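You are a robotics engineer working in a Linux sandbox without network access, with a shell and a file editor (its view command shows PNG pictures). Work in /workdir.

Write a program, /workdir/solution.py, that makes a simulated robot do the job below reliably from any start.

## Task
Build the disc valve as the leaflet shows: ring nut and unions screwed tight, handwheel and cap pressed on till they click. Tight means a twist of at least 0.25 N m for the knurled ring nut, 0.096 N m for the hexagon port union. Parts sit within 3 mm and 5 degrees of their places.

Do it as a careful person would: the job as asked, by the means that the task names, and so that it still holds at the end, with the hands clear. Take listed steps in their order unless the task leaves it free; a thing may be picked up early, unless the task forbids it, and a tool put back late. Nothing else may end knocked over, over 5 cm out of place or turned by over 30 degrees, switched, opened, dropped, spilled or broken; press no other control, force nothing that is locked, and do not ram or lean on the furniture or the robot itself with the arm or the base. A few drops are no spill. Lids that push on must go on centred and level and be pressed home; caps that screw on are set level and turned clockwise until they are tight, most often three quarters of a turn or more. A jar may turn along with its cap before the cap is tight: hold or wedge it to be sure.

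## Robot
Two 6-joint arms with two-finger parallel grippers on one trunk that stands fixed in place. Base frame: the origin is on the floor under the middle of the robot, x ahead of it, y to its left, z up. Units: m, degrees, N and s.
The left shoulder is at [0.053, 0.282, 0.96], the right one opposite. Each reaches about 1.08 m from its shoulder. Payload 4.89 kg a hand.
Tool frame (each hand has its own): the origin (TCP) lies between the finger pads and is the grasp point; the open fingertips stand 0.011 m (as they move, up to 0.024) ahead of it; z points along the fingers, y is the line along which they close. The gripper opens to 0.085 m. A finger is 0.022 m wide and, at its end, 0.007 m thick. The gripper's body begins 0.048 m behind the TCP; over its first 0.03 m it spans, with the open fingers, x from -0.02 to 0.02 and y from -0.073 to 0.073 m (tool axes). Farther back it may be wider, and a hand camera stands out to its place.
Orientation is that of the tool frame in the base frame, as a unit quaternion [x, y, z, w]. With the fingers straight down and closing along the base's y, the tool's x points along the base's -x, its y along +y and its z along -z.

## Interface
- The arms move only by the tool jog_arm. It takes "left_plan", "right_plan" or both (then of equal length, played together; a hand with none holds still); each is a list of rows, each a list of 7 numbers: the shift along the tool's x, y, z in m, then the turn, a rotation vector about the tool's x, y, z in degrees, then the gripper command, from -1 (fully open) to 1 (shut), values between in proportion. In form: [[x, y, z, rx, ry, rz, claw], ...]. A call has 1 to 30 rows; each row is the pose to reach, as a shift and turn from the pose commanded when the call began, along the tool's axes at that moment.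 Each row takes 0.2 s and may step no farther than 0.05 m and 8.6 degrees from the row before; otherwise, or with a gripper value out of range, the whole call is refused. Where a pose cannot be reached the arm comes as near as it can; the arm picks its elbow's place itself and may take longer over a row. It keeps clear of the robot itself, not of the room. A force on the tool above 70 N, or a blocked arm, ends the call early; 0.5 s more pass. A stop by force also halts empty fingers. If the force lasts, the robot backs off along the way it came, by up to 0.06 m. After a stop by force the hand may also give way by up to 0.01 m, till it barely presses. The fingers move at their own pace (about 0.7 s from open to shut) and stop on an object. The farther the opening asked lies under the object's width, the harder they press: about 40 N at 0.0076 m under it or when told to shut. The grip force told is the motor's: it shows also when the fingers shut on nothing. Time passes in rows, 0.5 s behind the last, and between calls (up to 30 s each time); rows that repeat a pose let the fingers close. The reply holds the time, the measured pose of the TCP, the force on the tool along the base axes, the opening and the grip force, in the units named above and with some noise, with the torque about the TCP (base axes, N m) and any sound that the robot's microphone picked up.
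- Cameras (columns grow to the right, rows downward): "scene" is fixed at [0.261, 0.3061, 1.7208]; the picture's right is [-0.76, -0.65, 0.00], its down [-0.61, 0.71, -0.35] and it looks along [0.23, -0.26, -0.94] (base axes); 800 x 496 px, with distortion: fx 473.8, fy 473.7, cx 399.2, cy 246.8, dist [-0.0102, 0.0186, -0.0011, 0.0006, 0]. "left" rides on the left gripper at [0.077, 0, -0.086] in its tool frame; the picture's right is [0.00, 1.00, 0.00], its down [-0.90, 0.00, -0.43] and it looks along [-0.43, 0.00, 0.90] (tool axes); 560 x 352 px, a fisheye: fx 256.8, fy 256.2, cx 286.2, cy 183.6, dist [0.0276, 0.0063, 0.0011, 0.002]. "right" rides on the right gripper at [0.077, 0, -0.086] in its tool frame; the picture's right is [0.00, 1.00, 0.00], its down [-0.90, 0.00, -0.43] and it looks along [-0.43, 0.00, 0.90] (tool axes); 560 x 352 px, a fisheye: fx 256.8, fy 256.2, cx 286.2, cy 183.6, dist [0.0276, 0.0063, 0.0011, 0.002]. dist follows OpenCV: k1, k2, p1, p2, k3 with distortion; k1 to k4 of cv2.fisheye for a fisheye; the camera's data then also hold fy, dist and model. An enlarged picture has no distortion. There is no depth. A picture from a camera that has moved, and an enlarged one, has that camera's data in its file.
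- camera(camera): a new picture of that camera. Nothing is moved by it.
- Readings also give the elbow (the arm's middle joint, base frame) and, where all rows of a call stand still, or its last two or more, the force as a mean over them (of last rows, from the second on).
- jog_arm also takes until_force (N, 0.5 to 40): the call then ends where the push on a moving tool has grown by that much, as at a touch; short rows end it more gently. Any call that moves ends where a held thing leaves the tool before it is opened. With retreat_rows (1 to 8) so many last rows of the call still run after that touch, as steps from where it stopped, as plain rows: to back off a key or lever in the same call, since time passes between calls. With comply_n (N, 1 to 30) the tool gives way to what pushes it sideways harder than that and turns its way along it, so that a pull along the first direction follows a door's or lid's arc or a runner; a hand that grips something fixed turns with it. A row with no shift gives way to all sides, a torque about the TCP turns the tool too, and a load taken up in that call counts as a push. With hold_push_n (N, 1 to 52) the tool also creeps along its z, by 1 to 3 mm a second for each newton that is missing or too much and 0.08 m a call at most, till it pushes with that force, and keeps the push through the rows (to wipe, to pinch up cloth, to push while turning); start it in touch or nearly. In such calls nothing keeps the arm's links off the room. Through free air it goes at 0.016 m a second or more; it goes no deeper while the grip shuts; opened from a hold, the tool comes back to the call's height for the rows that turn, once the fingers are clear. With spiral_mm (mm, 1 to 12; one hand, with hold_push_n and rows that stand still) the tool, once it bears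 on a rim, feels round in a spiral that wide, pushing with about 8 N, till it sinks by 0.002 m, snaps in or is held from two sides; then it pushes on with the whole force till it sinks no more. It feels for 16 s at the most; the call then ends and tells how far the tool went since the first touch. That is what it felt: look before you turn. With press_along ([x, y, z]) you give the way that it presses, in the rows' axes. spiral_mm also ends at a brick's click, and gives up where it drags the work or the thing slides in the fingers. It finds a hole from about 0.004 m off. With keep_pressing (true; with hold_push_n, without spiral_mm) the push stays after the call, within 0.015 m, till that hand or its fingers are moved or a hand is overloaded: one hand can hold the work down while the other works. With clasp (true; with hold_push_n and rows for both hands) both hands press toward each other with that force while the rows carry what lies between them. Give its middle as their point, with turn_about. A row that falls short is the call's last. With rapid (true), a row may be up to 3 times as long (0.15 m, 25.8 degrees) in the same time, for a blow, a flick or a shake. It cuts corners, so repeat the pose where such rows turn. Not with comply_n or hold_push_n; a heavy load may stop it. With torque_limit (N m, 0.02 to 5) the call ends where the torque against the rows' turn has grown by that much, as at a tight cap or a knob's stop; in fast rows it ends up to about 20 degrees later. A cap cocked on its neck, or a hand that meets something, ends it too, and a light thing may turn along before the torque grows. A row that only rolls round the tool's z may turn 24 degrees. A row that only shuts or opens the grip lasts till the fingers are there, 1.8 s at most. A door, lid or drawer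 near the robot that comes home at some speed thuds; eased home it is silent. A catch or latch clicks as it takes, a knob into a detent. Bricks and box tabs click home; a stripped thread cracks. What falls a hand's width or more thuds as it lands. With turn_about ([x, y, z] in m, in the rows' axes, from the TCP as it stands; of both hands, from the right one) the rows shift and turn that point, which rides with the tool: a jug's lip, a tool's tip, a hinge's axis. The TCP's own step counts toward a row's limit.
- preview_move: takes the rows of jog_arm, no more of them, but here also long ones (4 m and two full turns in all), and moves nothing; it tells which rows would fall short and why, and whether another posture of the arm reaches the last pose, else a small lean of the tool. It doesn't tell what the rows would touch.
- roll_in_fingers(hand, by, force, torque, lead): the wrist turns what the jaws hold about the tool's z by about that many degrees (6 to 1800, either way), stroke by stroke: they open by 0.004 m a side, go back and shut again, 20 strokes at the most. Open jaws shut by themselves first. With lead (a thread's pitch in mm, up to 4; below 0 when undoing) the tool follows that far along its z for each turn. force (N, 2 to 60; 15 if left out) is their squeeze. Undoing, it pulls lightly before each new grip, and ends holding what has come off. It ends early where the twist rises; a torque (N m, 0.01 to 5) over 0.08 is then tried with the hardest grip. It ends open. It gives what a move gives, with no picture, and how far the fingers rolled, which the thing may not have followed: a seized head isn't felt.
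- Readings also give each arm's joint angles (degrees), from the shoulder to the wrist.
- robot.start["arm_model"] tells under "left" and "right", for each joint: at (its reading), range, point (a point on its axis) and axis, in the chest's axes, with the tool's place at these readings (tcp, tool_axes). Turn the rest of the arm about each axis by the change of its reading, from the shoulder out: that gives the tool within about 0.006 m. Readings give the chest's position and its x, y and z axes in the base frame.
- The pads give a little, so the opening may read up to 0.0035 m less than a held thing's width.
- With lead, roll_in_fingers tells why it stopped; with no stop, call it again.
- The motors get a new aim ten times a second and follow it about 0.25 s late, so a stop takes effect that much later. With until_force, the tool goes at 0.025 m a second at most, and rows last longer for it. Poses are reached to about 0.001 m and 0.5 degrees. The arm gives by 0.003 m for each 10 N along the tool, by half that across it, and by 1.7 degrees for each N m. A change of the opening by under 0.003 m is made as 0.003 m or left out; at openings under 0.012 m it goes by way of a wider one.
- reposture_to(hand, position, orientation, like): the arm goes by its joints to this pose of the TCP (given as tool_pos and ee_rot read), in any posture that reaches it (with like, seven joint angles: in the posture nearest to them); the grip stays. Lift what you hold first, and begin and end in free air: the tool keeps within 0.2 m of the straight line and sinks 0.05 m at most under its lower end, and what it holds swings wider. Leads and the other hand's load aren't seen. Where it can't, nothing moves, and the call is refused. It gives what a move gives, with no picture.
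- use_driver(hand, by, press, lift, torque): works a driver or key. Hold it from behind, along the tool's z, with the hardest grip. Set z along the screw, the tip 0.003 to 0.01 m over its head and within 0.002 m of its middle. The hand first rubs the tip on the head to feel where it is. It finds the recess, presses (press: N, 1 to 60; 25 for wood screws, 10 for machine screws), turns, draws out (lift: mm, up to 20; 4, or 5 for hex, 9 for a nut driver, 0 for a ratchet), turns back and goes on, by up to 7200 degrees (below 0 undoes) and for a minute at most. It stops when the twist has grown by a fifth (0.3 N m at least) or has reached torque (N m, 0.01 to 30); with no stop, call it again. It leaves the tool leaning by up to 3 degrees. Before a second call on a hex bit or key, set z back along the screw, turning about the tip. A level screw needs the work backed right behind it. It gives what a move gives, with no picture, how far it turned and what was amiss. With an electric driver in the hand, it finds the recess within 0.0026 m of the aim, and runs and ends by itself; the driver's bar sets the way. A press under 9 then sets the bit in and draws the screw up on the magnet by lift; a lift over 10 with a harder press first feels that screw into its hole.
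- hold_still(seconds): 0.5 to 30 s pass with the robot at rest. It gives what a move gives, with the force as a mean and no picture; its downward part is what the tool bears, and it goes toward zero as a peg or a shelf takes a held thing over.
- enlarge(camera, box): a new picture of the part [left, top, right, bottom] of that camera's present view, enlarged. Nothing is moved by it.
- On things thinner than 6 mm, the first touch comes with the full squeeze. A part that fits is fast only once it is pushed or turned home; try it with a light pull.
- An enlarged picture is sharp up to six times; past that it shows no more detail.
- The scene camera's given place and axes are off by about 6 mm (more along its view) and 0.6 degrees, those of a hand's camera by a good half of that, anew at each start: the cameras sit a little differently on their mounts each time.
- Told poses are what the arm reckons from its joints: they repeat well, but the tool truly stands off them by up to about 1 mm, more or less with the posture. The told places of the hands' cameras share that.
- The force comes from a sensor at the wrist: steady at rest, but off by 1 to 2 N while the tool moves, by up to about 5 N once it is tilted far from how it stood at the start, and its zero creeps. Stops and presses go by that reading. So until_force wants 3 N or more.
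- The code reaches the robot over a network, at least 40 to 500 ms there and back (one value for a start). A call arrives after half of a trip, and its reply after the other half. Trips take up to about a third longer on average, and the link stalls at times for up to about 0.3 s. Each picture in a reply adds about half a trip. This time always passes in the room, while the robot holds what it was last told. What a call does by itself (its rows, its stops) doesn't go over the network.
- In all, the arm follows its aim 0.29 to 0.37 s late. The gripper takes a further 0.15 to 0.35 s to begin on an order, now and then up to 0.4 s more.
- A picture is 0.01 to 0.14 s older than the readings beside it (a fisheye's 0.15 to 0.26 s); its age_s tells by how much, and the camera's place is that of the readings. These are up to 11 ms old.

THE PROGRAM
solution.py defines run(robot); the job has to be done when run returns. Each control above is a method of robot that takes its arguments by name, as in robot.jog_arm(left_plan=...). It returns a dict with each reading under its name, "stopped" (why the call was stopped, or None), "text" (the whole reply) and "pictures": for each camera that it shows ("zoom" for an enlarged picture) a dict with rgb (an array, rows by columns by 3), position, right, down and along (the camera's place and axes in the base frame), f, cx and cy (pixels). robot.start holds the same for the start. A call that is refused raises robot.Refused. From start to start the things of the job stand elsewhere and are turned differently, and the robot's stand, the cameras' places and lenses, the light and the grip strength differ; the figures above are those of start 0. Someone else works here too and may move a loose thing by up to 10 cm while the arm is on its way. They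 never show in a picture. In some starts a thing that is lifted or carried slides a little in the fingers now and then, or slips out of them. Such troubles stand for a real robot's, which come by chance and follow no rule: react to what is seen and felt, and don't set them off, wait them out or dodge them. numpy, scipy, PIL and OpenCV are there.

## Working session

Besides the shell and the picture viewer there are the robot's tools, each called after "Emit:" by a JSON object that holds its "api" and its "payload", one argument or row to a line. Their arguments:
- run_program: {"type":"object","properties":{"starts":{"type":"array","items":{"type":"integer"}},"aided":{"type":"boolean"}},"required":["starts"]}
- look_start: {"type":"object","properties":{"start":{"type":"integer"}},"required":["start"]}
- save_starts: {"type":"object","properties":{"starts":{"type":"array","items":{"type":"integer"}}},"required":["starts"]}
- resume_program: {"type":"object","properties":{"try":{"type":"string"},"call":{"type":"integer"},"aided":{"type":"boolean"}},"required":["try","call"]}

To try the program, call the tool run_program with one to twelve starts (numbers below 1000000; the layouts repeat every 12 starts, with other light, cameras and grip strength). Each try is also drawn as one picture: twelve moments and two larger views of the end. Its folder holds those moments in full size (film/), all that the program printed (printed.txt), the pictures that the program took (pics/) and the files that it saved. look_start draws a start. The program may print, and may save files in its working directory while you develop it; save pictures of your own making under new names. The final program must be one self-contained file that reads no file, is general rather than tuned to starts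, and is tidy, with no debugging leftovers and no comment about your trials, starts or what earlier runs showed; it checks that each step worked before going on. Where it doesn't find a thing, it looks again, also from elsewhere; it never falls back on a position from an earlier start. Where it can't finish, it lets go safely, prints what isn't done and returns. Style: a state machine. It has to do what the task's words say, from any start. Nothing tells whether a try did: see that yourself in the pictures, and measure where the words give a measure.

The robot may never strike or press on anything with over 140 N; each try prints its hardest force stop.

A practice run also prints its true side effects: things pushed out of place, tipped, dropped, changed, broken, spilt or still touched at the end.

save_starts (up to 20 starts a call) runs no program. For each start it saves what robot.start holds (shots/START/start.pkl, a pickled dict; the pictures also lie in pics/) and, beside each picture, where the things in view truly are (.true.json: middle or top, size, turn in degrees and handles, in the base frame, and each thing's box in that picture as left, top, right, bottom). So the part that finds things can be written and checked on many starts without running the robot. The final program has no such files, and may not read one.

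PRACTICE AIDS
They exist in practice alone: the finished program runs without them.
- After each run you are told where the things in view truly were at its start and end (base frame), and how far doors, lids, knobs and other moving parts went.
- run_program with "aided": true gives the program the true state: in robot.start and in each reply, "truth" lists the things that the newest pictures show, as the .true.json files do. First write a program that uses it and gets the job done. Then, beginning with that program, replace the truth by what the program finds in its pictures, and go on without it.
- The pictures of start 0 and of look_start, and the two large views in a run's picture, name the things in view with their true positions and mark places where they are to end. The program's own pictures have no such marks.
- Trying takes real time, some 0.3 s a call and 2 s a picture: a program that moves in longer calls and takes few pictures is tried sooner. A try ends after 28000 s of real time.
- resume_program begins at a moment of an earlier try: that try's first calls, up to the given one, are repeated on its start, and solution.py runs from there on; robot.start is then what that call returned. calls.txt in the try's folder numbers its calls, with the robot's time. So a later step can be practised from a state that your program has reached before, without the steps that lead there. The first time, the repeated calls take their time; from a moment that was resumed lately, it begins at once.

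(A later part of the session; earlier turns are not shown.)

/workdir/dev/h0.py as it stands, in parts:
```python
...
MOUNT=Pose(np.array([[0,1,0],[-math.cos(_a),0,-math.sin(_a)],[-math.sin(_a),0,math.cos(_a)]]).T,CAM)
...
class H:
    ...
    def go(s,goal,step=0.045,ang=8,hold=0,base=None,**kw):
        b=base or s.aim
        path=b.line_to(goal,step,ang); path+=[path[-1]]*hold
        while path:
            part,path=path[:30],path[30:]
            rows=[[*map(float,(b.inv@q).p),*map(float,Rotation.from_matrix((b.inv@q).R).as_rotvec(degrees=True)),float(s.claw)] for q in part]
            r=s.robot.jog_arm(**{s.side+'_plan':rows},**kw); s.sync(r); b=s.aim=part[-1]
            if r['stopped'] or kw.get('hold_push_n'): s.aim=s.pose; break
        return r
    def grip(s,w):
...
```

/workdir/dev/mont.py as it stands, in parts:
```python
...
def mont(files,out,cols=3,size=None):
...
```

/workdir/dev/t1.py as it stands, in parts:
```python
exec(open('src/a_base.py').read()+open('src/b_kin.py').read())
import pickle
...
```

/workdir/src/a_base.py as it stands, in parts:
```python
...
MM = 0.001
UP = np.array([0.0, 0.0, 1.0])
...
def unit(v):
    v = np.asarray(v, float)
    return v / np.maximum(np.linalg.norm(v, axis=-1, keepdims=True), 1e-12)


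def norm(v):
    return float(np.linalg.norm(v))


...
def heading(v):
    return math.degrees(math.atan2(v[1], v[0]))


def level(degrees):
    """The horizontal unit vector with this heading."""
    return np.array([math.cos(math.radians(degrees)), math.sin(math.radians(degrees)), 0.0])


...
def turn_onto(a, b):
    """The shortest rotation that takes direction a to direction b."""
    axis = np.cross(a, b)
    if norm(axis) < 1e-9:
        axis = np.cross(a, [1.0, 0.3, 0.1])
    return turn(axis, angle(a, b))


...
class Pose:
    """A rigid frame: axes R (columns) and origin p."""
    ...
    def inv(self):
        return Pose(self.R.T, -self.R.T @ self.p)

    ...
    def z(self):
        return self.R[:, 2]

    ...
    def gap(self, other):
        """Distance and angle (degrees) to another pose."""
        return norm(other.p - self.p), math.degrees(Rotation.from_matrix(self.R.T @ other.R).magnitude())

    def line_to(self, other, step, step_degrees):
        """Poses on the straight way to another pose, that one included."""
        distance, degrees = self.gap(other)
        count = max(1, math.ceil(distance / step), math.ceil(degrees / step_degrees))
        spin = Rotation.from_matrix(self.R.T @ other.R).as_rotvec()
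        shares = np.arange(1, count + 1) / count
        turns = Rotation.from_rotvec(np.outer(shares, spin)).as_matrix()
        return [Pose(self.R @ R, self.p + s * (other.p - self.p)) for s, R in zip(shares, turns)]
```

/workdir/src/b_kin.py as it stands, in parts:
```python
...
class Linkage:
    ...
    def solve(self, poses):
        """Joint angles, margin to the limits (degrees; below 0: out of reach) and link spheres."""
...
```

```bash
cd /workdir; python3 - <<'EOF'
s=open('src/a_base.py').read()
i=s.index('    def line_to')
s=s[:i]+'''    def line_to(self, other, step, step_degrees, laps=0):
        """Poses on the straight way to another pose, that one included, with extra laps about z."""
        local = self.R.T @ other.R
        swing = turn_onto(UP, local[:, 2])
        roll = heading((swing.T @ local)[:, 0]) + 360 * laps
        swing = Rotation.from_matrix(swing).as_rotvec(degrees=True)
        count = max(1, math.ceil(norm(other.p - self.p) / step),
                    math.ceil(math.hypot(norm(swing), roll) / step_degrees))
        shares = np.arange(1, count + 1) / count
        turns = (Rotation.from_rotvec(np.outer(shares, swing), degrees=True)
                 * Rotation.from_rotvec(np.outer(shares, UP * roll), degrees=True)).as_matrix()
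        return [Pose(self.R @ R, self.p + s * (other.p - self.p)) for s, R in zip(shares, turns)]

'''
open('src/a_base.py','w').write(s)
s=open('dev/h0.py').read()
s=s.replace("path=b.line_to(goal,step,ang); path+=[path[-1]]*hold","""for laps in (0,1,-1):
            path=b.line_to(goal,step,ang,laps); j,m,_,_=s.K.solve([b]+path)
            if abs(np.diff(j,axis=0)).max()<90: break
        if m.min()<0: print('margin',m.min(),goal.p)
        path+=[path[-1]]*hold""")
s=s.replace("if r['stopped'] or kw.get('hold_push_n'): s.aim=s.pose; break","""if r['stopped'] or kw.get('hold_push_n'): s.aim=s.pose; break
            if s.aim.gap(s.pose)[0]>0.004 or s.aim.gap(s.pose)[1]>2: print('SHORT',s.aim.gap(s.pose),r['text']); s.aim=s.pose; break""")
open('dev/h0.py','w').write(s)
EOF
cat src/a_base.py src/b_kin.py dev/h0.py dev/e3.py > solution.py
```

```text
(no output)
```

Emit:
{"api": "run_program", "payload": {
  "starts": [0],
  "aided": true
}}

```text
start 0: the program ran to its end; ended at 373 s after 226 calls; force stops 1, the hardest at 70 N; side effects: none; picture: runs/009_start0/film.png
truly, at the start (base frame, m): blue valve body middle [0.514, 0.05, 0.759], turned -134.0 degrees; white valve seat middle [0.604, 0.021, 0.761], turned 126.0 degrees; slotted valve spindle middle [0.566, -0.141, 0.781], turned -24.0 degrees; bronze thrust bearing middle [0.423, 0.047, 0.763], turned -79.0 degrees; brass valve bonnet middle [0.614, -0.093, 0.771], turned 148.0 degrees; knurled ring nut middle [0.363, 0.124, 0.747], turned 145.0 degrees; hexagon port union middle [0.431, 0.141, 0.749], turned 135.0 degrees; hexagon port union middle [0.314, 0.056, 0.748], turned 37.0 degrees; red valve handwheel middle [0.484, -0.091, 0.765], turned 135.0 degrees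; white handwheel cap middle [0.474, 0.213, 0.748], turned 29.0 degrees; steel plug gauge middle [0.547, 0.229, 0.78], turned 169.0 degrees; steel ring gauge middle [0.619, 0.308, 0.751], turned -121.0 degrees; wooden gauge case middle [0.704, 0.136, 0.753], turned -135.0 degrees; disc valve leaflet middle [0.778, -0.127, 0.873], turned -135.0 degrees; black kit board middle [0.587, -0.066, 0.748], turned -135.0 degrees; black kit board middle [0.434, 0.088, 0.748], turned -135.0 degrees
truly, at the end (base frame, m): blue valve body middle [0.514, 0.05, 0.759], turned -134.0 degrees; white valve seat middle [0.604, 0.022, 0.761], turned 126.0 degrees; slotted valve spindle middle [0.566, -0.141, 0.781], turned -24.0 degrees; bronze thrust bearing middle [0.425, 0.047, 0.763], turned -79.0 degrees; brass valve bonnet middle [0.614, -0.092, 0.771], turned 147.0 degrees; knurled ring nut middle [0.362, 0.125, 0.747], turned 145.0 degrees; hexagon port union middle [0.314, 0.056, 0.748], turned 37.0 degrees; red valve handwheel middle [0.483, -0.09, 0.765], turned 135.0 degrees; white handwheel cap middle [0.474, 0.212, 0.748], turned 28.0 degrees; steel plug gauge middle [0.547, 0.229, 0.78], turned 169.0 degrees; black kit board middle [0.434, 0.088, 0.748], turned -135.0 degrees; steel ring gauge middle [0.619, 0.308, 0.751], turned -121.0 degrees; wooden gauge case middle [0.704, 0.136, 0.753], turned -135.0 degrees; black kit board middle [0.587, -0.066, 0.748], turned -135.0 degrees
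  0.0286] [0.0571 0.6499 0.1031] None
cap [-1.0728  0.3536 -0.2766] [0.1826 0.7021 0.0725] None
cap [-0.6854  1.0669 -0.2678] [ 0.2023  0.4516 -0.2474] None
cap [-0.8329 -0.4934  0.0628] [-0.5101  0.2816  0.2596] None
199.933696269989
SHORT (0.0041109609582189255, 0.70812626562474) clock: 172.9
left_tool_pos: [0.6413, -0.0615, 0.9164]
left_ee_rot: [0.331, 0.803, -0.189, 0.457]
left_contact_force: [-1.7, -1.8, -0.4]
left_mean force: [-1.6, -2.17, 0.72]
left_wrist_torque: [0.11, -0.01, 0.39]
left_opening: 0.0853
left_gripper_force: 0.0
left_joint angles: [23.5, 39.4, 0.0, 108.6, 205.5, 71.7, -11.2]
left_elbow: [0.3051, 0.306, 1.2881]
right_tool_pos: [0.3503, -0.6, 1.1001]
right_ee_rot: [0.0, 1.0, 0.0, 0.0]
right_contact_force: [-0.4, 0.4, 0.1]
right_mean force: [-0.44, 0.09, 0.46]
right_wrist_torque: [-0.06, -0.07, 0.0]
right_opening: 0.0853
right_gripper_force: 0.0
right_joint angles: [-54.9, -24.8, 0.0, 115.3, 90.5, 90.0, -54.9]
right_elbow: [-0.0368, -0.27, 1.3459]
left joints allow a turn about the tool's z of: [160.0, -180.0]
chest position: [0.0001, 0.0, 0.96]
chest axes: [[1.0, 0.0, 0.0], [0.0, 1.0, 0.0], [0.0, 0.0, 1.0]]
slotted valve spindle t=200.8 p=[0.5665, -0.14, 0.815] F=[-0.7, -2.3, 1.4] T=[0.03, -0.11, 0.0] w=0.012 g=39.7 stop=None
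t=219.4 p=[0.5665, -0.1395, 0.8159] F=[-0.8, -1.8, 0.0] T=[-0.03, 0.05, 0.01] w=0.012 g=40.2 stop=None
bronze thrust bearing t=229.8 p=[0.4239, 0.0479, 0.7835] F=[-0.7, 0.3, -0.2] T=[-0.05, -0.09, 0.01] w=0.0168 g=39.6 stop=None
t=249.2 p=[0.4248, 0.0472, 0.7854] F=[-0.6, -0.5, 0.6] T=[0.06, -0.08, 0.0] w=0.0168 g=39.5 stop=None
brass valve bonnet t=259.6 p=[0.6151, -0.093, 0.7974] F=[-1.3, -0.2, 1.5] T=[-0.02, -0.11, 0.01] w=0.024 g=39.6 stop=None
t=279.6 p=[0.6152, -0.0932, 0.7985] F=[0.2, -1.2, -0.8] T=[0.17, 0.04, 0.01] w=0.024 g=39.6 stop=None
knurled ring nut t=290.2 p=[0.365, 0.1244, 0.7671] F=[0.9, -1.5, 2.7] T=[0.04, 0.07, 0.0] w=0.054 g=39.4 stop=None
t=310.7 p=[0.363, 0.1244, 0.7675] F=[0.1, -0.5, -0.6] T=[0.08, 0.01, 0.02] w=0.054 g=39.5 stop=None
red valve handwheel t=320.9 p=[0.4843, -0.0914, 0.7894] F=[-1.3, -0.1, 3.2] T=[0.1, -0.14, 0.02] w=0.042 g=39.9 stop=None
t=339.7 p=[0.4836, -0.0912, 0.7895] F=[-0.4, 0.0, 0.5] T=[0.01, -0.01, 0.03] w=0.042 g=39.7 stop=None
white handwheel cap t=350.3 p=[0.4751, 0.2117, 0.7701] F=[-0.7, 0.0, 0.4] T=[-0.01, -0.05, 0.02] w=0.024 g=39.5 stop=None
t=370.0 p=[0.4751, 0.2113, 0.7706] F=[0.2, 0.1, 0.6] T=[-0.02, 0.05, 0.02] w=0.024 g=39.6 stop=None
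505.7434768676758
```

```bash
cd /workdir; cut -c1-200 runs/009_start0/printed.txt
```

```text
-45 0 (array([[ 26.0814,  26.7435, 107.1055, 133.8448,  90.0003, -18.9186]]), array([56.8945]))
[ 0.1161  0.2121 -0.2363] [-0.1058  0.0438 -0.2273] [26.1, 26.7, 0.0, 107.0, 133.7, 90.1, -18.7]
15 0 (array([[ 25.7021,  26.579 , 107.3811, 133.9558,  90.0003,  40.7021]]), array([56.6189]))
[-0.207  -0.2625 -0.4363] [-0.1286  0.0987  0.0532] [25.7, 26.6, 0.0, 107.2, 133.6, 90.0, 40.8]
75 0 (array([[ 25.5735,  26.1777, 108.0514, 134.2249,  90.0003, 100.5735]]), array([55.9486]))
[ 0.1276 -0.0342 -0.8363] [-0.2304  0.1121  0.1143] [25.5, 26.2, 0.0, 107.9, 133.9, 89.9, 100.4]
135 0 (array([[ 25.828 ,  25.9406, 108.4464, 134.3827,  90.0003, 160.828 ]]), array([14.172]))
[ 0.399  -0.0707 -0.2363] [-0.2117  0.0877 -0.2273] [25.7, 25.9, 0.0, 108.4, 134.4, 89.8, 160.9]
-105 0 (array([[ 26.336 ,  26.5084, 107.4992, 134.0033,  90.0003, -78.664 ]]), array([56.5008]))
[ 0.6624  0.0296 -0.4363] [ 0.0909  0.0698 -0.0463] [26.3, 26.5, 0.0, 107.4, 133.8, 90.1, -78.6]
-160 0 (array([[  26.2358,   26.1362,  108.1206,  134.2526,   90.0003, -133.7642]]), array([41.2358]))
[ 0.1216  0.3406 -0.4363] [ 0.0929  0.1327 -0.1487] [26.3, 26.1, 0.0, 108.0, 134.2, 90.2, -133.5]
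-45 20 (array([[ 21.8921,  22.6734, 125.5383, 166.7165,  82.2864, -21.8492]]), array([38.4617]))
[-0.6244 -0.1414 -0.3615] [0.1029 0.0143 0.141 ] [21.9, 22.6, 0.0, 125.4, 166.4, 82.2, -22.0]
-45 -25 (array([[ 29.522 ,  39.0474,  78.5714,  93.4155,  96.4757, -14.0884]]), array([63.5444]))
[-0.2054  0.0707 -0.3653] [ 0.0408  0.1198 -0.0583] [29.5, 39.1, 0.0, 78.4, 93.3, 96.5, -14.1]
45 20 (array([[ 37.3534,  27.1394, 108.1033, 138.0108, 109.815 ,  81.869 ]]), array([55.8967]))
[-0.2948  0.2828 -0.3507] [0.2191 0.0103 0.2137] [37.3, 27.0, 0.0, 108.3, 138.3, 109.8, 81.6]
-45 0 (array([[ 24.5783,  13.854 , 109.3049, 123.1546,  90.0003, -20.4217]]), array([54.6951]))
[ 0.5112  0.0707 -0.3636] [ 0.0182 -0.2554  0.134 ] [24.5, 13.7, 0.0, 109.5, 123.4, 89.9, -20.6]
-135 25 (array([[  12.713 ,   28.7457,  100.6385,  115.3935,   69.0672, -124.8833]]), array([50.1167]))
[ 0.4127 -0.0707 -0.2889] [ 0.0982 -0.058  -0.1713] [12.7, 28.8, 0.0, 100.5, 115.2, 69.1, -124.7]
seat [ 0.2485 -0.0707 -0.0827] [-0.0558  0.0791  0.0933] None
seat [-0.1216  0.      0.0981] [-0.1998 -0.1665  0.0011] None
seat [ 0.2393 -0.6187 -0.3293] [ 0.0274 -0.0144  0.092 ] None
seat [ 0.0002  0.4681 -0.084 ] [ 0.0782 -0.0089  0.0935] None
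spindle [ 0.5428 -0.1414 -0.2222] [-0.2264 -0.0897 -0.1782] None
spindle [-0.0837  0.3536 -0.0389] [-0.0552 -0.1066 -0.0377] None
spindle [ 0.1022 -0.1065 -0.1739] [-0.3363 -0.1495 -0.2001] None
spindle [-0.4172  0.1182 -0.1839] [0.0583 0.2185 0.0953] None
bearing [ 0.6662 -0.1414 -0.4152] [-0.205   0.0174  0.0802] None
bearing [-0.1829 -0.0707  0.1334] [-0.1575 -0.0642 -0.0103] None
bearing [-0.2416  0.6673 -0.8538] [ 0.021  -0.0221  0.0187] None
bearing [-0.2569  0.1206 -0.1403] [0.1919 0.0011 0.0836] None
bonnet [-0.2389  0.5657 -0.1687] [ 0.1337 -0.1153 -0.1467] None
bonnet [-0.0879 -0.2121 -0.2678] [ 0.0931  0.0717 -0.2324] None
bonnet [-0.143   0.059  -0.2619] [-0.1475  0.158  -0.2167] None
bonnet [-0.5588 -0.2443  0.1161] [0.0782 0.104  0.2081] None
nut [-0.3086  0.7778 -0.1809] [-0.1301 -0.1371 -0.0635] None
nut [-0.7728  0.3536  0.2431] [-0.0008  0.6578 -0.0334] None
nut [-0.3485  0.6035 -0.2256] [0.772  0.1635 0.0269] None
nut [-0.5419 -0.4413  0.0115] [-0.54    0.5099  0.1476] None
union [-0.9872  0.2121  0.4102] [-0.0391  0.6976 -0.0115] None
union [-0.7115 -0.1414  0.2077] [ 0.1014  0.6154 -0.0608] None
union [-0.633   0.9684  0.1292] [ 0.3772  0.4387 -0.1006] None
union [-0.7463 -0.5918  0.4538] [-0.53    0.3962  0.1468] None
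wheel [-1.9612  0.5657  2.2693] [-0.1173  0.4908 -0.1247] None
wheel [0.0598 0.3536 2.5337] [-0.0706  0.5443 -0.1243] None
wheel [-0.3923  0.8062  2.8284] [ 0.4506  0.3512 -0.107 ] None
wheel [-0.8842 -0.7772  2.4074] [-0.5499  0.5107  0.0339] None
cap [-0.8481  0.1414  0.0286] [0.0571 0.6499 0.1031] None
cap [-1.0728  0.3536 -0.2766] [0.1826 0.7021 0.0725] None
cap [-0.6854  1.0669 -0.2678] [ 0.2023  0.4516 -0.2474] None
cap [-0.8329 -0.4934  0.0628] [-0.5101  0.2816  0.2596] None
199.933696269989
SHORT (0.0041109609582189255, 0.70812626562474) clock: 172.9
left_tool_pos: [0.6413, -0.0615, 0.9164]
left_ee_rot: [0.331, 0.803, -0.189, 0.457]
left_contact_force: [-1.7, -1.8, -0.4]
left_mean force: [-1.6, -2.17, 0.72]
left_wrist_torque: [0.11, -0.01, 0.39]
left_opening: 0.0853
left_gripper_force: 0.0
left_joint angles: [23.5, 39.4, 0.0, 108.6, 205.5, 71.7, -11.2]
left_elbow: [0.3051, 0.306, 1.2881]
right_tool_pos: [0.3503, -0.6, 1.1001]
right_ee_rot: [0.0, 1.0, 0.0, 0.0]
right_contact_force: [-0.4, 0.4, 0.1]
right_mean force: [-0.44, 0.09, 0.46]
right_wrist_torque: [-0.06, -0.07, 0.0]
right_opening: 0.0853
right_gripper_force: 0.0
right_joint angles: [-54.9, -24.8, 0.0, 115.3, 90.5, 90.0, -54.9]
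right_elbow: [-0.0368, -0.27, 1.3459]
left joints allow a turn about the tool's z of: [160.0, -180.0]
chest position: [0.0001, 0.0, 0.96]
chest axes: [[1.0, 0.0, 0.0], [0.0, 1.0, 0.0], [0.0, 0.0, 1.0]]
slotted valve spindle t=200.8 p=[0.5665, -0.14, 0.815] F=[-0.7, -2.3, 1.4] T=[0.03, -0.11, 0.0] w=0.012 g=39.7 stop=None
t=219.4 p=[0.5665, -0.1395, 0.8159] F=[-0.8, -1.8, 0.0] T=[-0.03, 0.05, 0.01] w=0.012 g=40.2 stop=None
bronze thrust bearing t=229.8 p=[0.4239, 0.0479, 0.7835] F=[-0.7, 0.3, -0.2] T=[-0.05, -0.09, 0.01] w=0.0168 g=39.6 stop=None
t=249.2 p=[0.4248, 0.0472, 0.7854] F=[-0.6, -0.5, 0.6] T=[0.06, -0.08, 0.0] w=0.0168 g=39.5 stop=None
brass valve bonnet t=259.6 p=[0.6151, -0.093, 0.7974] F=[-1.3, -0.2, 1.5] T=[-0.02, -0.11, 0.01] w=0.024 g=39.6 stop=None
t=279.6 p=[0.6152, -0.0932, 0.7985] F=[0.2, -1.2, -0.8] T=[0.17, 0.04, 0.01] w=0.024 g=39.6 stop=None
knurled ring nut t=290.2 p=[0.365, 0.1244, 0.7671] F=[0.9, -1.5, 2.7] T=[0.04, 0.07, 0.0] w=0.054 g=39.4 stop=None
t=310.7 p=[0.363, 0.1244, 0.7675] F=[0.1, -0.5, -0.6] T=[0.08, 0.01, 0.02] w=0.054 g=39.5 stop=None
red valve handwheel t=320.9 p=[0.4843, -0.0914, 0.7894] F=[-1.3, -0.1, 3.2] T=[0.1, -0.14, 0.02] w=0.042 g=39.9 stop=None
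t=339.7 p=[0.4836, -0.0912, 0.7895] F=[-0.4, 0.0, 0.5] T=[0.01, -0.01, 0.03] w=0.042 g=39.7 stop=None
white handwheel cap t=350.3 p=[0.4751, 0.2117, 0.7701] F=[-0.7, 0.0, 0.4] T=[-0.01, -0.05, 0.02] w=0.024 g=39.5 stop=None
t=370.0 p=[0.4751, 0.2113, 0.7706] F=[0.2, 0.1, 0.6] T=[-0.02, 0.05, 0.02] w=0.024 g=39.6 stop=None
505.7434768676758
```

```bash
cd /workdir; cat > dev/t2.py <<'EOF'
exec(open('src/a_base.py').read()+open('src/b_kin.py').read()+open('dev/h0.py').read())
import sys; sys.path.insert(0,'dev'); from mont import mont
S=pickle.load(open('runs/009_start0/shots.pkl','rb'))
A=[]
for i,s in enumerate(S):
    cam=Pose(np.stack([s['right'],s['down'],s['along']],1),s['position'])
    t=Pose(*s['tool']); a=Pose(*s['aim'])
    m=t.inv@cam; m2=a.inv@cam
    if s['side']=='left':
        A.append(np.r_[m.p*1000,Rotation.from_matrix(m.R@MOUNT.R.T).as_rotvec(degrees=True),m2.p*1000,Rotation.from_matrix(m2.R@MOUNT.R.T).as_rotvec(degrees=True)])
        if i<22: print(i,s['tag'],A[-1].round(2))
A=np.array(A); print(A.mean(0),A.std(0))
print([(i,s['tag']) for i,s in enumerate(S)])
def im(s): return np.ascontiguousarray(s['rgb'][...,::-1])
mont([im(s) for s in S if s['tag'].startswith('side')],'dev/a.png',6,320)
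mont([im(s) for s in S if s['tag'] in('leaflet','hand')],'dev/b.png',2)
mont([im(s) for s in S if s['tag'].startswith('held')],'dev/c.png',3,420)
EOF
python3 dev/t2.py
```

```text
0 body [ 76.58  -0.67 -86.44   0.06  -0.03  -0.06  76.63  -0.92 -86.74  -0.05   0.01  -0.28]
1 collar [ 76.58  -0.67 -86.44   0.05  -0.03  -0.06  76.63  -0.92 -86.74  -0.05   0.01  -0.28]
2 body [ 77.47  -0.59 -86.37   0.07  -0.02  -0.14  77.11  -0.98 -86.94  -0.06   0.08  -0.08]
3 body [ 77.4    0.2  -86.05   0.11   0.03  -0.04  77.36  -0.02 -87.04  -0.12   0.14   0.08]
4 body [ 77.06   0.77 -86.18   0.01   0.07   0.02  77.33   0.07 -86.54  -0.2    0.16  -0.2 ]
5 body [ 76.08  -0.14 -86.31  -0.05   0.    -0.03  76.63  -0.04 -86.84   0.04   0.07  -0.08]
6 body [ 76.05   0.42 -86.42  -0.1    0.    -0.09  75.97   0.7  -87.04  -0.01   0.13  -0.24]
7 body [ 76.53  -0.48 -86.25   0.06  -0.06  -0.11  75.88  -0.28 -86.63   0.16  -0.04   0.03]
8 collar [ 76.46  -0.56 -86.23   0.06  -0.05  -0.1   75.82  -0.35 -86.61   0.17  -0.04   0.04]
9 body [ 76.7   -0.55 -86.3    0.05  -0.15   0.    76.31  -0.49 -86.83   0.09  -0.03  -0.06]
10 collar [ 76.66  -0.55 -86.21   0.05  -0.15   0.    76.27  -0.49 -86.74   0.09  -0.03  -0.06]
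11 body [ 77.42  -0.62 -86.26  -0.     0.02  -0.11  77.11   0.28 -86.63   0.22   0.03   0.1 ]
12 collar [ 77.42  -0.62 -86.26  -0.     0.03  -0.1   77.11   0.28 -86.63   0.21   0.04   0.11]
13 body [ 76.48  -0.56 -86.14  -0.    -0.04  -0.1   77.37  -0.28 -86.16   0.02  -0.29   0.04]
14 collar [ 76.48  -0.56 -86.14  -0.01  -0.04  -0.1   77.37  -0.28 -86.16   0.01  -0.29   0.03]
15 body [ 75.94   0.29 -86.17  -0.11  -0.01  -0.06  76.44   0.14 -86.39  -0.01  -0.07  -0.23]
16 collar [ 75.87   0.22 -86.14  -0.12  -0.01  -0.07  76.37   0.07 -86.36  -0.02  -0.06  -0.24]
17 seat [ 76.55  -0.89 -86.44   0.02  -0.04  -0.06  76.68  -0.92 -86.62  -0.03   0.04   0.04]
18 seat [ 76.38  -0.48 -86.27  -0.     0.    -0.09  76.51  -0.78 -85.95  -0.2   -0.17  -0.09]
19 seat [ 76.01  -0.17 -86.33  -0.08  -0.05  -0.06  76.27  -0.62 -86.64  -0.05  -0.07   0.03]
20 seat [ 77.11  -0.56 -86.31   0.16   0.    -0.06  77.12   0.15 -86.39   0.24  -0.01   0.03]
21 spindle [ 76.42  -0.41 -86.54   0.16  -0.06  -0.    77.1   -1.13 -86.64  -0.07  -0.15  -0.18]
[ 76.552   -0.4599 -86.2445   0.0191  -0.0476  -0.0593  76.176   -0.2352 -86.4245   0.0196   0.0721  -0.0441] [0.4252 0.351  0.1733 0.0653 0.0495 0.042  0.8692 0.8088 0.692  0.2132 0.256  0.1521]
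[(0, 'body'), (1, 'collar'), (2, 'body'), (3, 'body'), (4, 'body'), (5, 'body'), (6, 'body'), (7, 'body'), (8, 'collar'), (9, 'body'), (10, 'collar'), (11, 'body'), (12, 'collar'), (13, 'body'), (14, 'collar'), (15, 'body'), (16, 'collar'), (17, 'seat'), (18, 'seat'), (19, 'seat'), (20, 'seat'), (21, 'spindle'), (22, 'spindle'), (23, 'spindle'), (24, 'spindle'), (25, 'bearing'), (26, 'bearing'), (27, 'bearing'), (28, 'bearing'), (29, 'bonnet'), (30, 'bonnet'), (31, 'bonnet'), (32, 'bonnet'), (33, 'nut'), (34, 'nut'), (35, 'nut'), (36, 'nut'), (37, 'union'), (38, 'union'), (39, 'union'), (40, 'union'), (41, 'wheel'), (42, 'wheel'), (43, 'wheel'), (44, 'wheel'), (45, 'cap'), (46, 'cap'), (47, 'cap'), (48, 'cap'), (49, 'leaflet'), (50, 'leaflet'), (51, 'hand'), (52, 'hand'), (53, 'held_spindle'), (54, 'side_spindle'), (55, 'side_spindle'), (56, 'side_spindle'), (57, 'held_bearing'), (58, 'side_bearing'), (59, 'side_bearing'), (60, 'side_bearing'), (61, 'held_bonnet'), (62, 'side_bonnet'), (63, 'side_bonnet'), (64, 'side_bonnet'), (65, 'held_nut'), (66, 'side_nut'), (67, 'side_nut'), (68, 'side_nut'), (69, 'held_wheel'), (70, 'side_wheel'), (71, 'side_wheel'), (72, 'side_wheel'), (73, 'held_cap'), (74, 'side_cap'), (75, 'side_cap'), (76, 'side_cap')]
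```

View /workdir/dev/a.png

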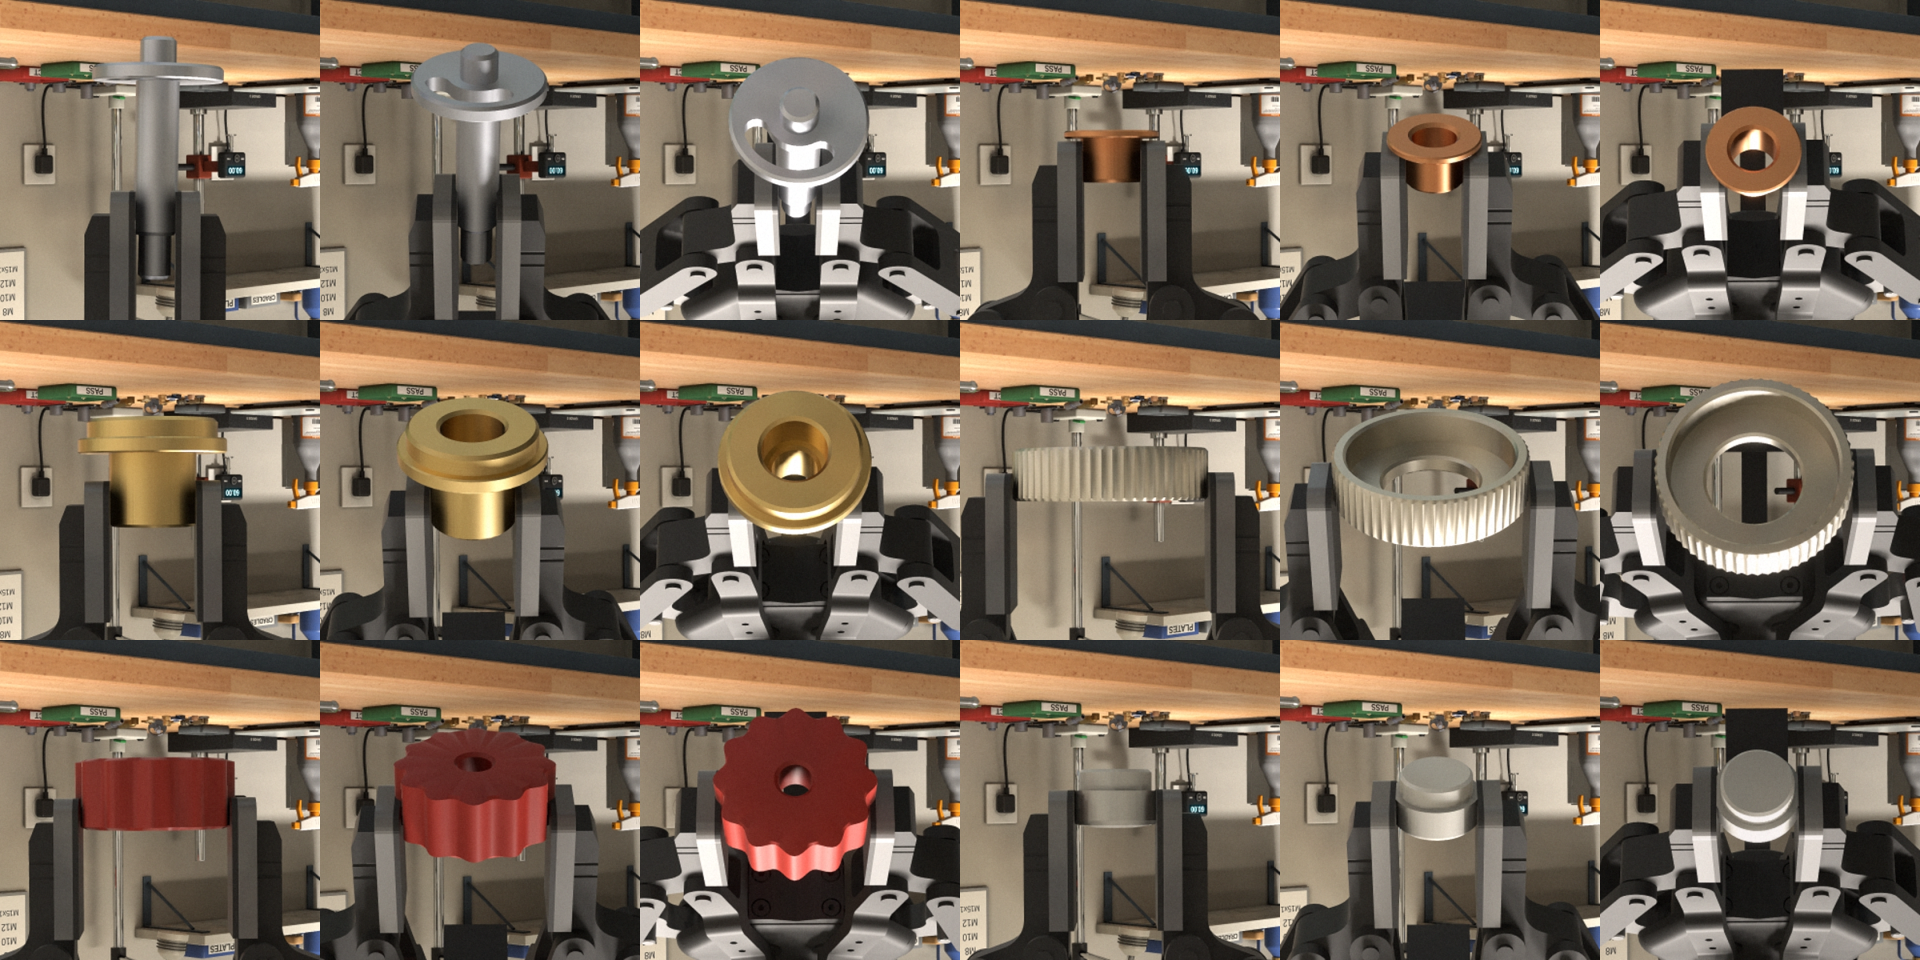

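View /workdir/dev/b.png

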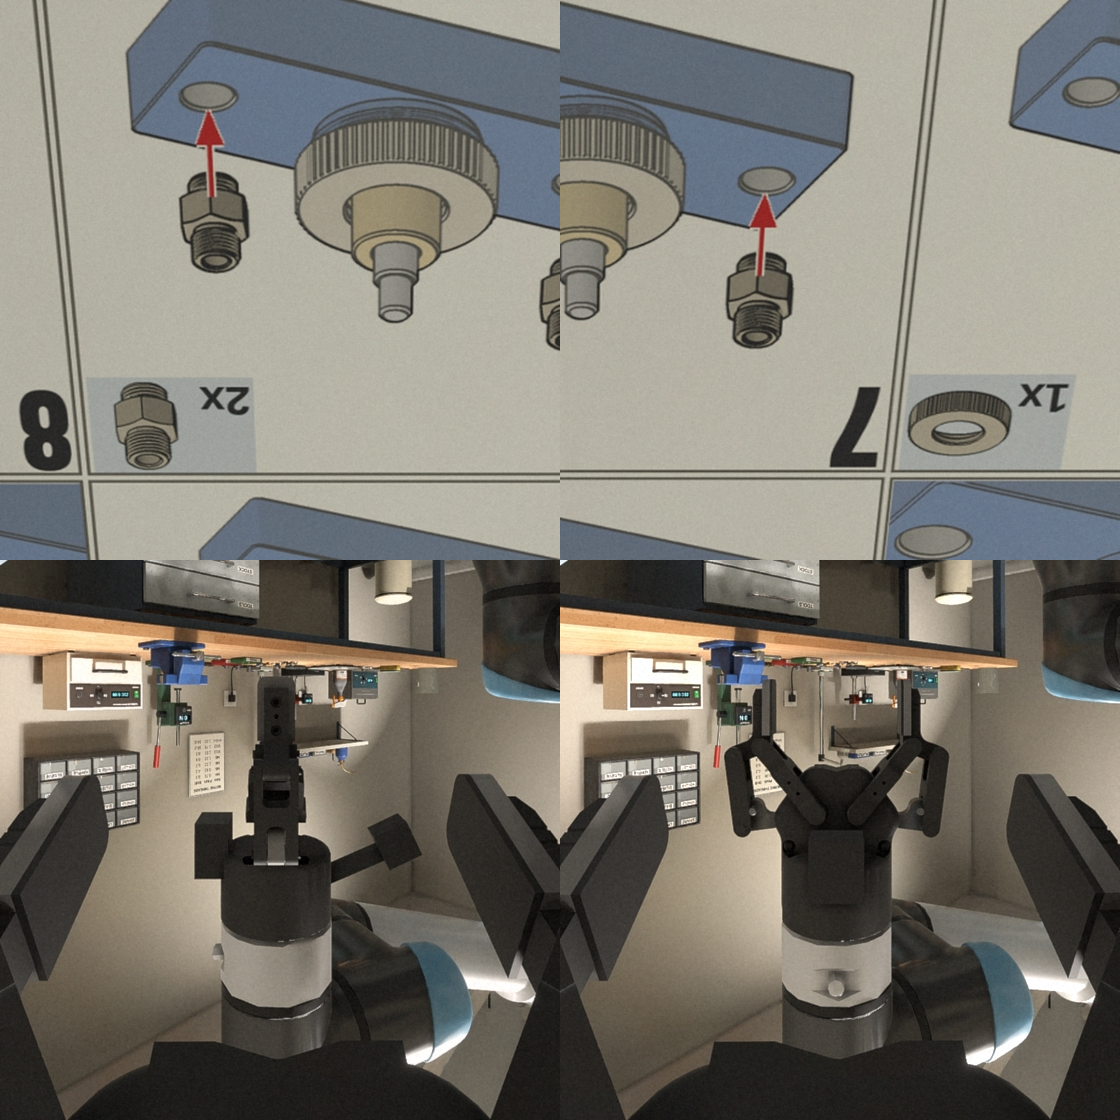

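View /workdir/dev/c.png

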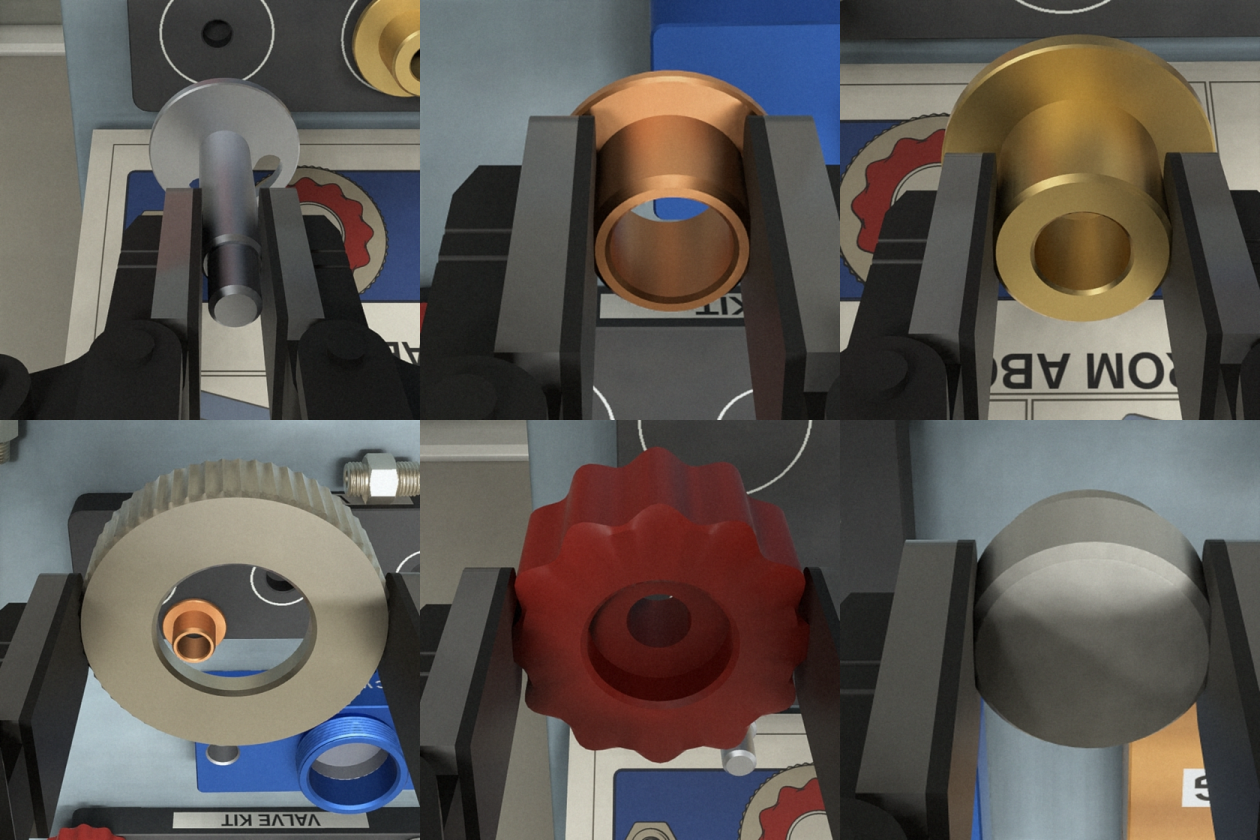

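```bash
cd /workdir
cat > src/c_shapes.py <<'EOF'

# ---------------------------------------------------------------- shapes

def box_depth(points, low, high):
    """Signed distance to an upright box: below 0 inside."""
    q = np.maximum(np.asarray(low) - points, points - np.asarray(high))
    return np.linalg.norm(np.maximum(q, 0), axis=-1) + np.minimum(q.max(-1), 0)


def outline(corners, spacing, closed=True):
    """Points and tangents spread along a polyline."""
    corners = np.asarray(corners, float)
    if closed:
        corners = np.vstack([corners, corners[:1]])
    legs = np.diff(corners, axis=0)
    ends = np.concatenate([[0], np.cumsum(np.linalg.norm(legs, axis=1))])
    count = max(2, round(ends[-1] / spacing))
    at = (np.arange(count) + 0.5) * ends[-1] / count
    leg = np.searchsorted(ends, at) - 1
    tangents = unit(legs[leg])
    return corners[leg] + tangents * (at - ends[leg])[:, None], tangents


def circle(radius, z, spacing, x=0.0):
    t = np.linspace(0, 2 * np.pi, max(12, round(2 * np.pi * radius / spacing)), endpoint=False)
    return (np.stack([x + radius * np.cos(t), radius * np.sin(t), z + 0 * t], 1),
            np.stack([-np.sin(t), np.cos(t), 0 * t], 1))


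def join(curves):
    return tuple(np.concatenate(column) for column in zip(*curves))


class Turned:
    """A solid of revolution about z, from its section: (radius, height) corners in mm."""

    CELL, MARGIN = 0.2 * MM, 15 * MM

    def __init__(self, section, spacing=1.6, unseen=()):
        self.section = np.array(section, float) * MM
        self.spacing = spacing * MM
        self.radius, self.height = self.section.max(0)
        self.middle = np.array([0, 0, self.height / 2])
        self.size = math.hypot(self.radius, self.height / 2)
        self.rims = [k for k, (r, _) in enumerate(self.section) if r > 0 and k not in unseen]
        self.creases = join([circle(*self.section[k], self.spacing) for k in self.rims])
        pairs = zip(self.section, np.roll(self.section, -1, 0))
        self.walls = [(a[0], outline([[0, 0, a[1]], [0, 0, b[1]]], self.spacing, False)[0][:, 2])
                      for a, b in pairs if a[0] == b[0] > 0 and b[1] - a[1] > 2 * MM]
        mask = np.zeros(self.cells(self.section.max(0) + self.MARGIN).astype(int)[::-1], np.uint8)
        cv2.fillPoly(mask, [np.round(self.cells(self.section) * 16).astype(np.int32)], 1, shift=4)
        self.field = (ndimage.distance_transform_edt(1 - mask) - ndimage.distance_transform_edt(mask)
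                      + 0.5 + 0.5 * mask) * self.CELL

    def cells(self, radius_height):
        return (radius_height + [0, self.MARGIN]) / self.CELL

    def distance(self, points):
        """Signed distance of points in the shape's frame; far away it is a lower bound."""
        column = np.hypot(points[..., 0], points[..., 1]) / self.CELL + 0.5
        row = (points[..., 2] + self.MARGIN) / self.CELL + 0.5
        return self.field[np.clip(row, 0, self.field.shape[0] - 1).astype(int),
                          np.minimum(column, self.field.shape[1] - 1).astype(int)]

    def edges(self, eye):
        """Points and tangents of the creases, and of the walls' outlines as seen from the eye."""
        curves = [self.creases]
        for radius, heights in self.walls:
            if radius < math.hypot(eye[0], eye[1]):
                spread = math.degrees(math.acos(radius / math.hypot(eye[0], eye[1])))
                for sign in (-1, 1):
                    foot = radius * level(heading(eye) + sign * spread)
                    curves.append((foot + np.outer(heights, UP), np.tile(UP, (len(heights), 1))))
        return join(curves)

EOF
cat > src/d_vision.py <<'EOF'

# ---------------------------------------------------------------- pictures and edge fitting

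class View:
    """An undistorted picture together with the camera's pose."""

    def __init__(self, picture, camera):
        self.rgb = np.asarray(picture["rgb"])
        self.f, self.centre = picture["f"], np.array([picture["cx"], picture["cy"]])
        self.camera = camera
        self.blockers = []
        tone = cv2.GaussianBlur(np.log(self.rgb.astype(np.float32) + 24), (0, 0), 1.0)
        self.slopes = [cv2.Sobel(tone, cv2.CV_32F, *d, ksize=3, scale=1 / 8) for d in ((1, 0), (0, 1))]
        self.grain = float(np.median(np.linalg.norm(self.slopes[0][::3, ::3], axis=2)))

    def project(self, points):
        local = self.camera.inv @ points
        return self.f * local[..., :2] / np.maximum(local[..., 2:], 1e-3) + self.centre

    def rays(self, pixels):
        flat = (np.asarray(pixels, float) - self.centre) / self.f
        return unit(np.concatenate([flat, np.ones_like(flat[..., :1])], -1)) @ self.camera.R.T

    def at_height(self, pixels, z):
        rays = self.rays(pixels)
        return self.camera.p + rays * ((z - self.camera.p[2]) / np.minimum(rays[..., 2:], -1e-3))

    def holds(self, pixels, border=2):
        return np.all((pixels > border) & (pixels < np.array(self.rgb.shape[1::-1]) - 1 - border), -1)

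    def pixel_size(self, point):
        return (self.camera.inv @ point)[2] / self.f

    def visible_edges(self, shape, pose, thin=1):
        """The shape's edge points that this view shows (shape's frame), their pixels and normals."""
        eye = pose.inv @ self.camera.p
        points, tangents = (a[::thin] for a in shape.edges(eye))
        steps = np.geomspace(0.5 * MM, 2 * shape.size, 22)
        sight = points[:, None] + unit(eye - points)[:, None] * steps[:, None]
        seen = shape.distance(sight).min(1) > -0.1 * MM
        points, tangents, sight = points[seen], tangents[seen], sight[seen]
        pixels = self.project(pose @ points)
        along = self.project(pose @ (points + 1e-4 * tangents)) - pixels
        seen = self.holds(pixels) & (np.linalg.norm(along, axis=1) > 0.3e-4 / self.pixel_size(pose.p))
        for other, place in self.blockers:
            seen &= other.distance((place.inv @ pose) @ sight).min(1) > -0.1 * MM
        return points[seen], pixels[seen], unit(along[seen, ::-1] * [1, -1])

    def edges_across(self, pixels, normals, reach):
        """Offsets and weights (0 to 1) of the picture's edges along each normal."""
        offsets = np.arange(-reach - 1, reach + 2, dtype=np.float32)
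        grid = (pixels[:, None] + normals[:, None] * offsets[:, None]).astype(np.float32)
        gx, gy = (cv2.remap(s, grid, None, cv2.INTER_LINEAR) for s in self.slopes)
        nx, ny = normals.T[:, :, None, None]
        across = np.linalg.norm(gx * nx + gy * ny, axis=2)
        aside = np.linalg.norm(gy * nx - gx * ny, axis=2)
        before, here, after = across[:, :-2], across[:, 1:-1], across[:, 2:]
        peak = (here > before) & (here >= after)
        shift = 0.5 * (before - after) / np.minimum(before - 2 * here + after, -1e-9)
        strength = here ** 2 / (here ** 2 + (5 * self.grain + 0.006) ** 2)
        weight = peak * strength * np.exp(-(aside[:, 1:-1] / (0.35 * here + self.grain)) ** 2)
        return offsets[1:-1] + shift * peak, weight

    def match(self, shape, pose, blur, thin=1):
        """Edge points, their normals, the pixels they should move to, and how sure that is."""
        points, pixels, normals = self.visible_edges(shape, pose, thin)
        if not len(points):
            return points, normals, pixels, np.zeros(0)
        offsets, weight = self.edges_across(pixels, normals, math.ceil(2.5 * blur))
        weight = weight * np.exp(-0.5 * (offsets / blur) ** 2)
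        pull = (weight ** 2 * offsets).sum(1) / ((weight ** 2).sum(1) + 1e-12)
        return points, normals, pixels + normals * pull[:, None], weight.max(1)

EOF
cat > dev/geo.py <<'EOF'
exec(''.join(open(f).read() for f in ['src/a_base.py','src/b_kin.py','src/c_shapes.py','src/d_vision.py','dev/h0.py']))
import sys; sys.path.insert(0,'dev'); from mont import mont
from scipy.optimize import least_squares
def told(s): return Pose(np.stack([s['right'],s['down'],s['along']],1),s['position'])
def orth(P): return Pose(Rotation.from_matrix(P.R).as_matrix(),P.p)
def draw(view,shape,pose,scale=1):
    im=np.ascontiguousarray(view.rgb[...,::-1]); im=cv2.resize(im,None,fx=scale,fy=scale,interpolation=cv2.INTER_CUBIC)
    pts,n,goal,w=view.match(shape,pose,1.2); px=view.project(pose@pts)
    for p,k in zip(px,w):
        cv2.circle(im,tuple(np.round(((p+.5)*scale-.5)*16).astype(int)),14,(0,255,0) if k>0.3 else (255,0,255),-1,cv2.LINE_AA,4)
    return im
EOF
cat > dev/g1.py <<'EOF'
exec(open('dev/geo.py').read())
S=pickle.load(open('runs/009_start0/shots.pkl','rb'))
def im(s): return np.ascontiguousarray(s['rgb'][...,::-1])
mont([im(S[i]) for i in (1,8,7,37,38,39)],'dev/a.png',3)
for i in (51,52):
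    s=S[i]; print(s['f'],s['cx'],s['cy'],s['position'],s['P'])
EOF
python3 dev/g1.py
```

```text
478.4 277.7 135.2 [ 0.4002 -0.2297  1.0208] [0.4  0.1  1.11]
478.4 277.7 135.2 [ 0.4002 -0.2298  1.0209] [0.4  0.1  1.11]
```

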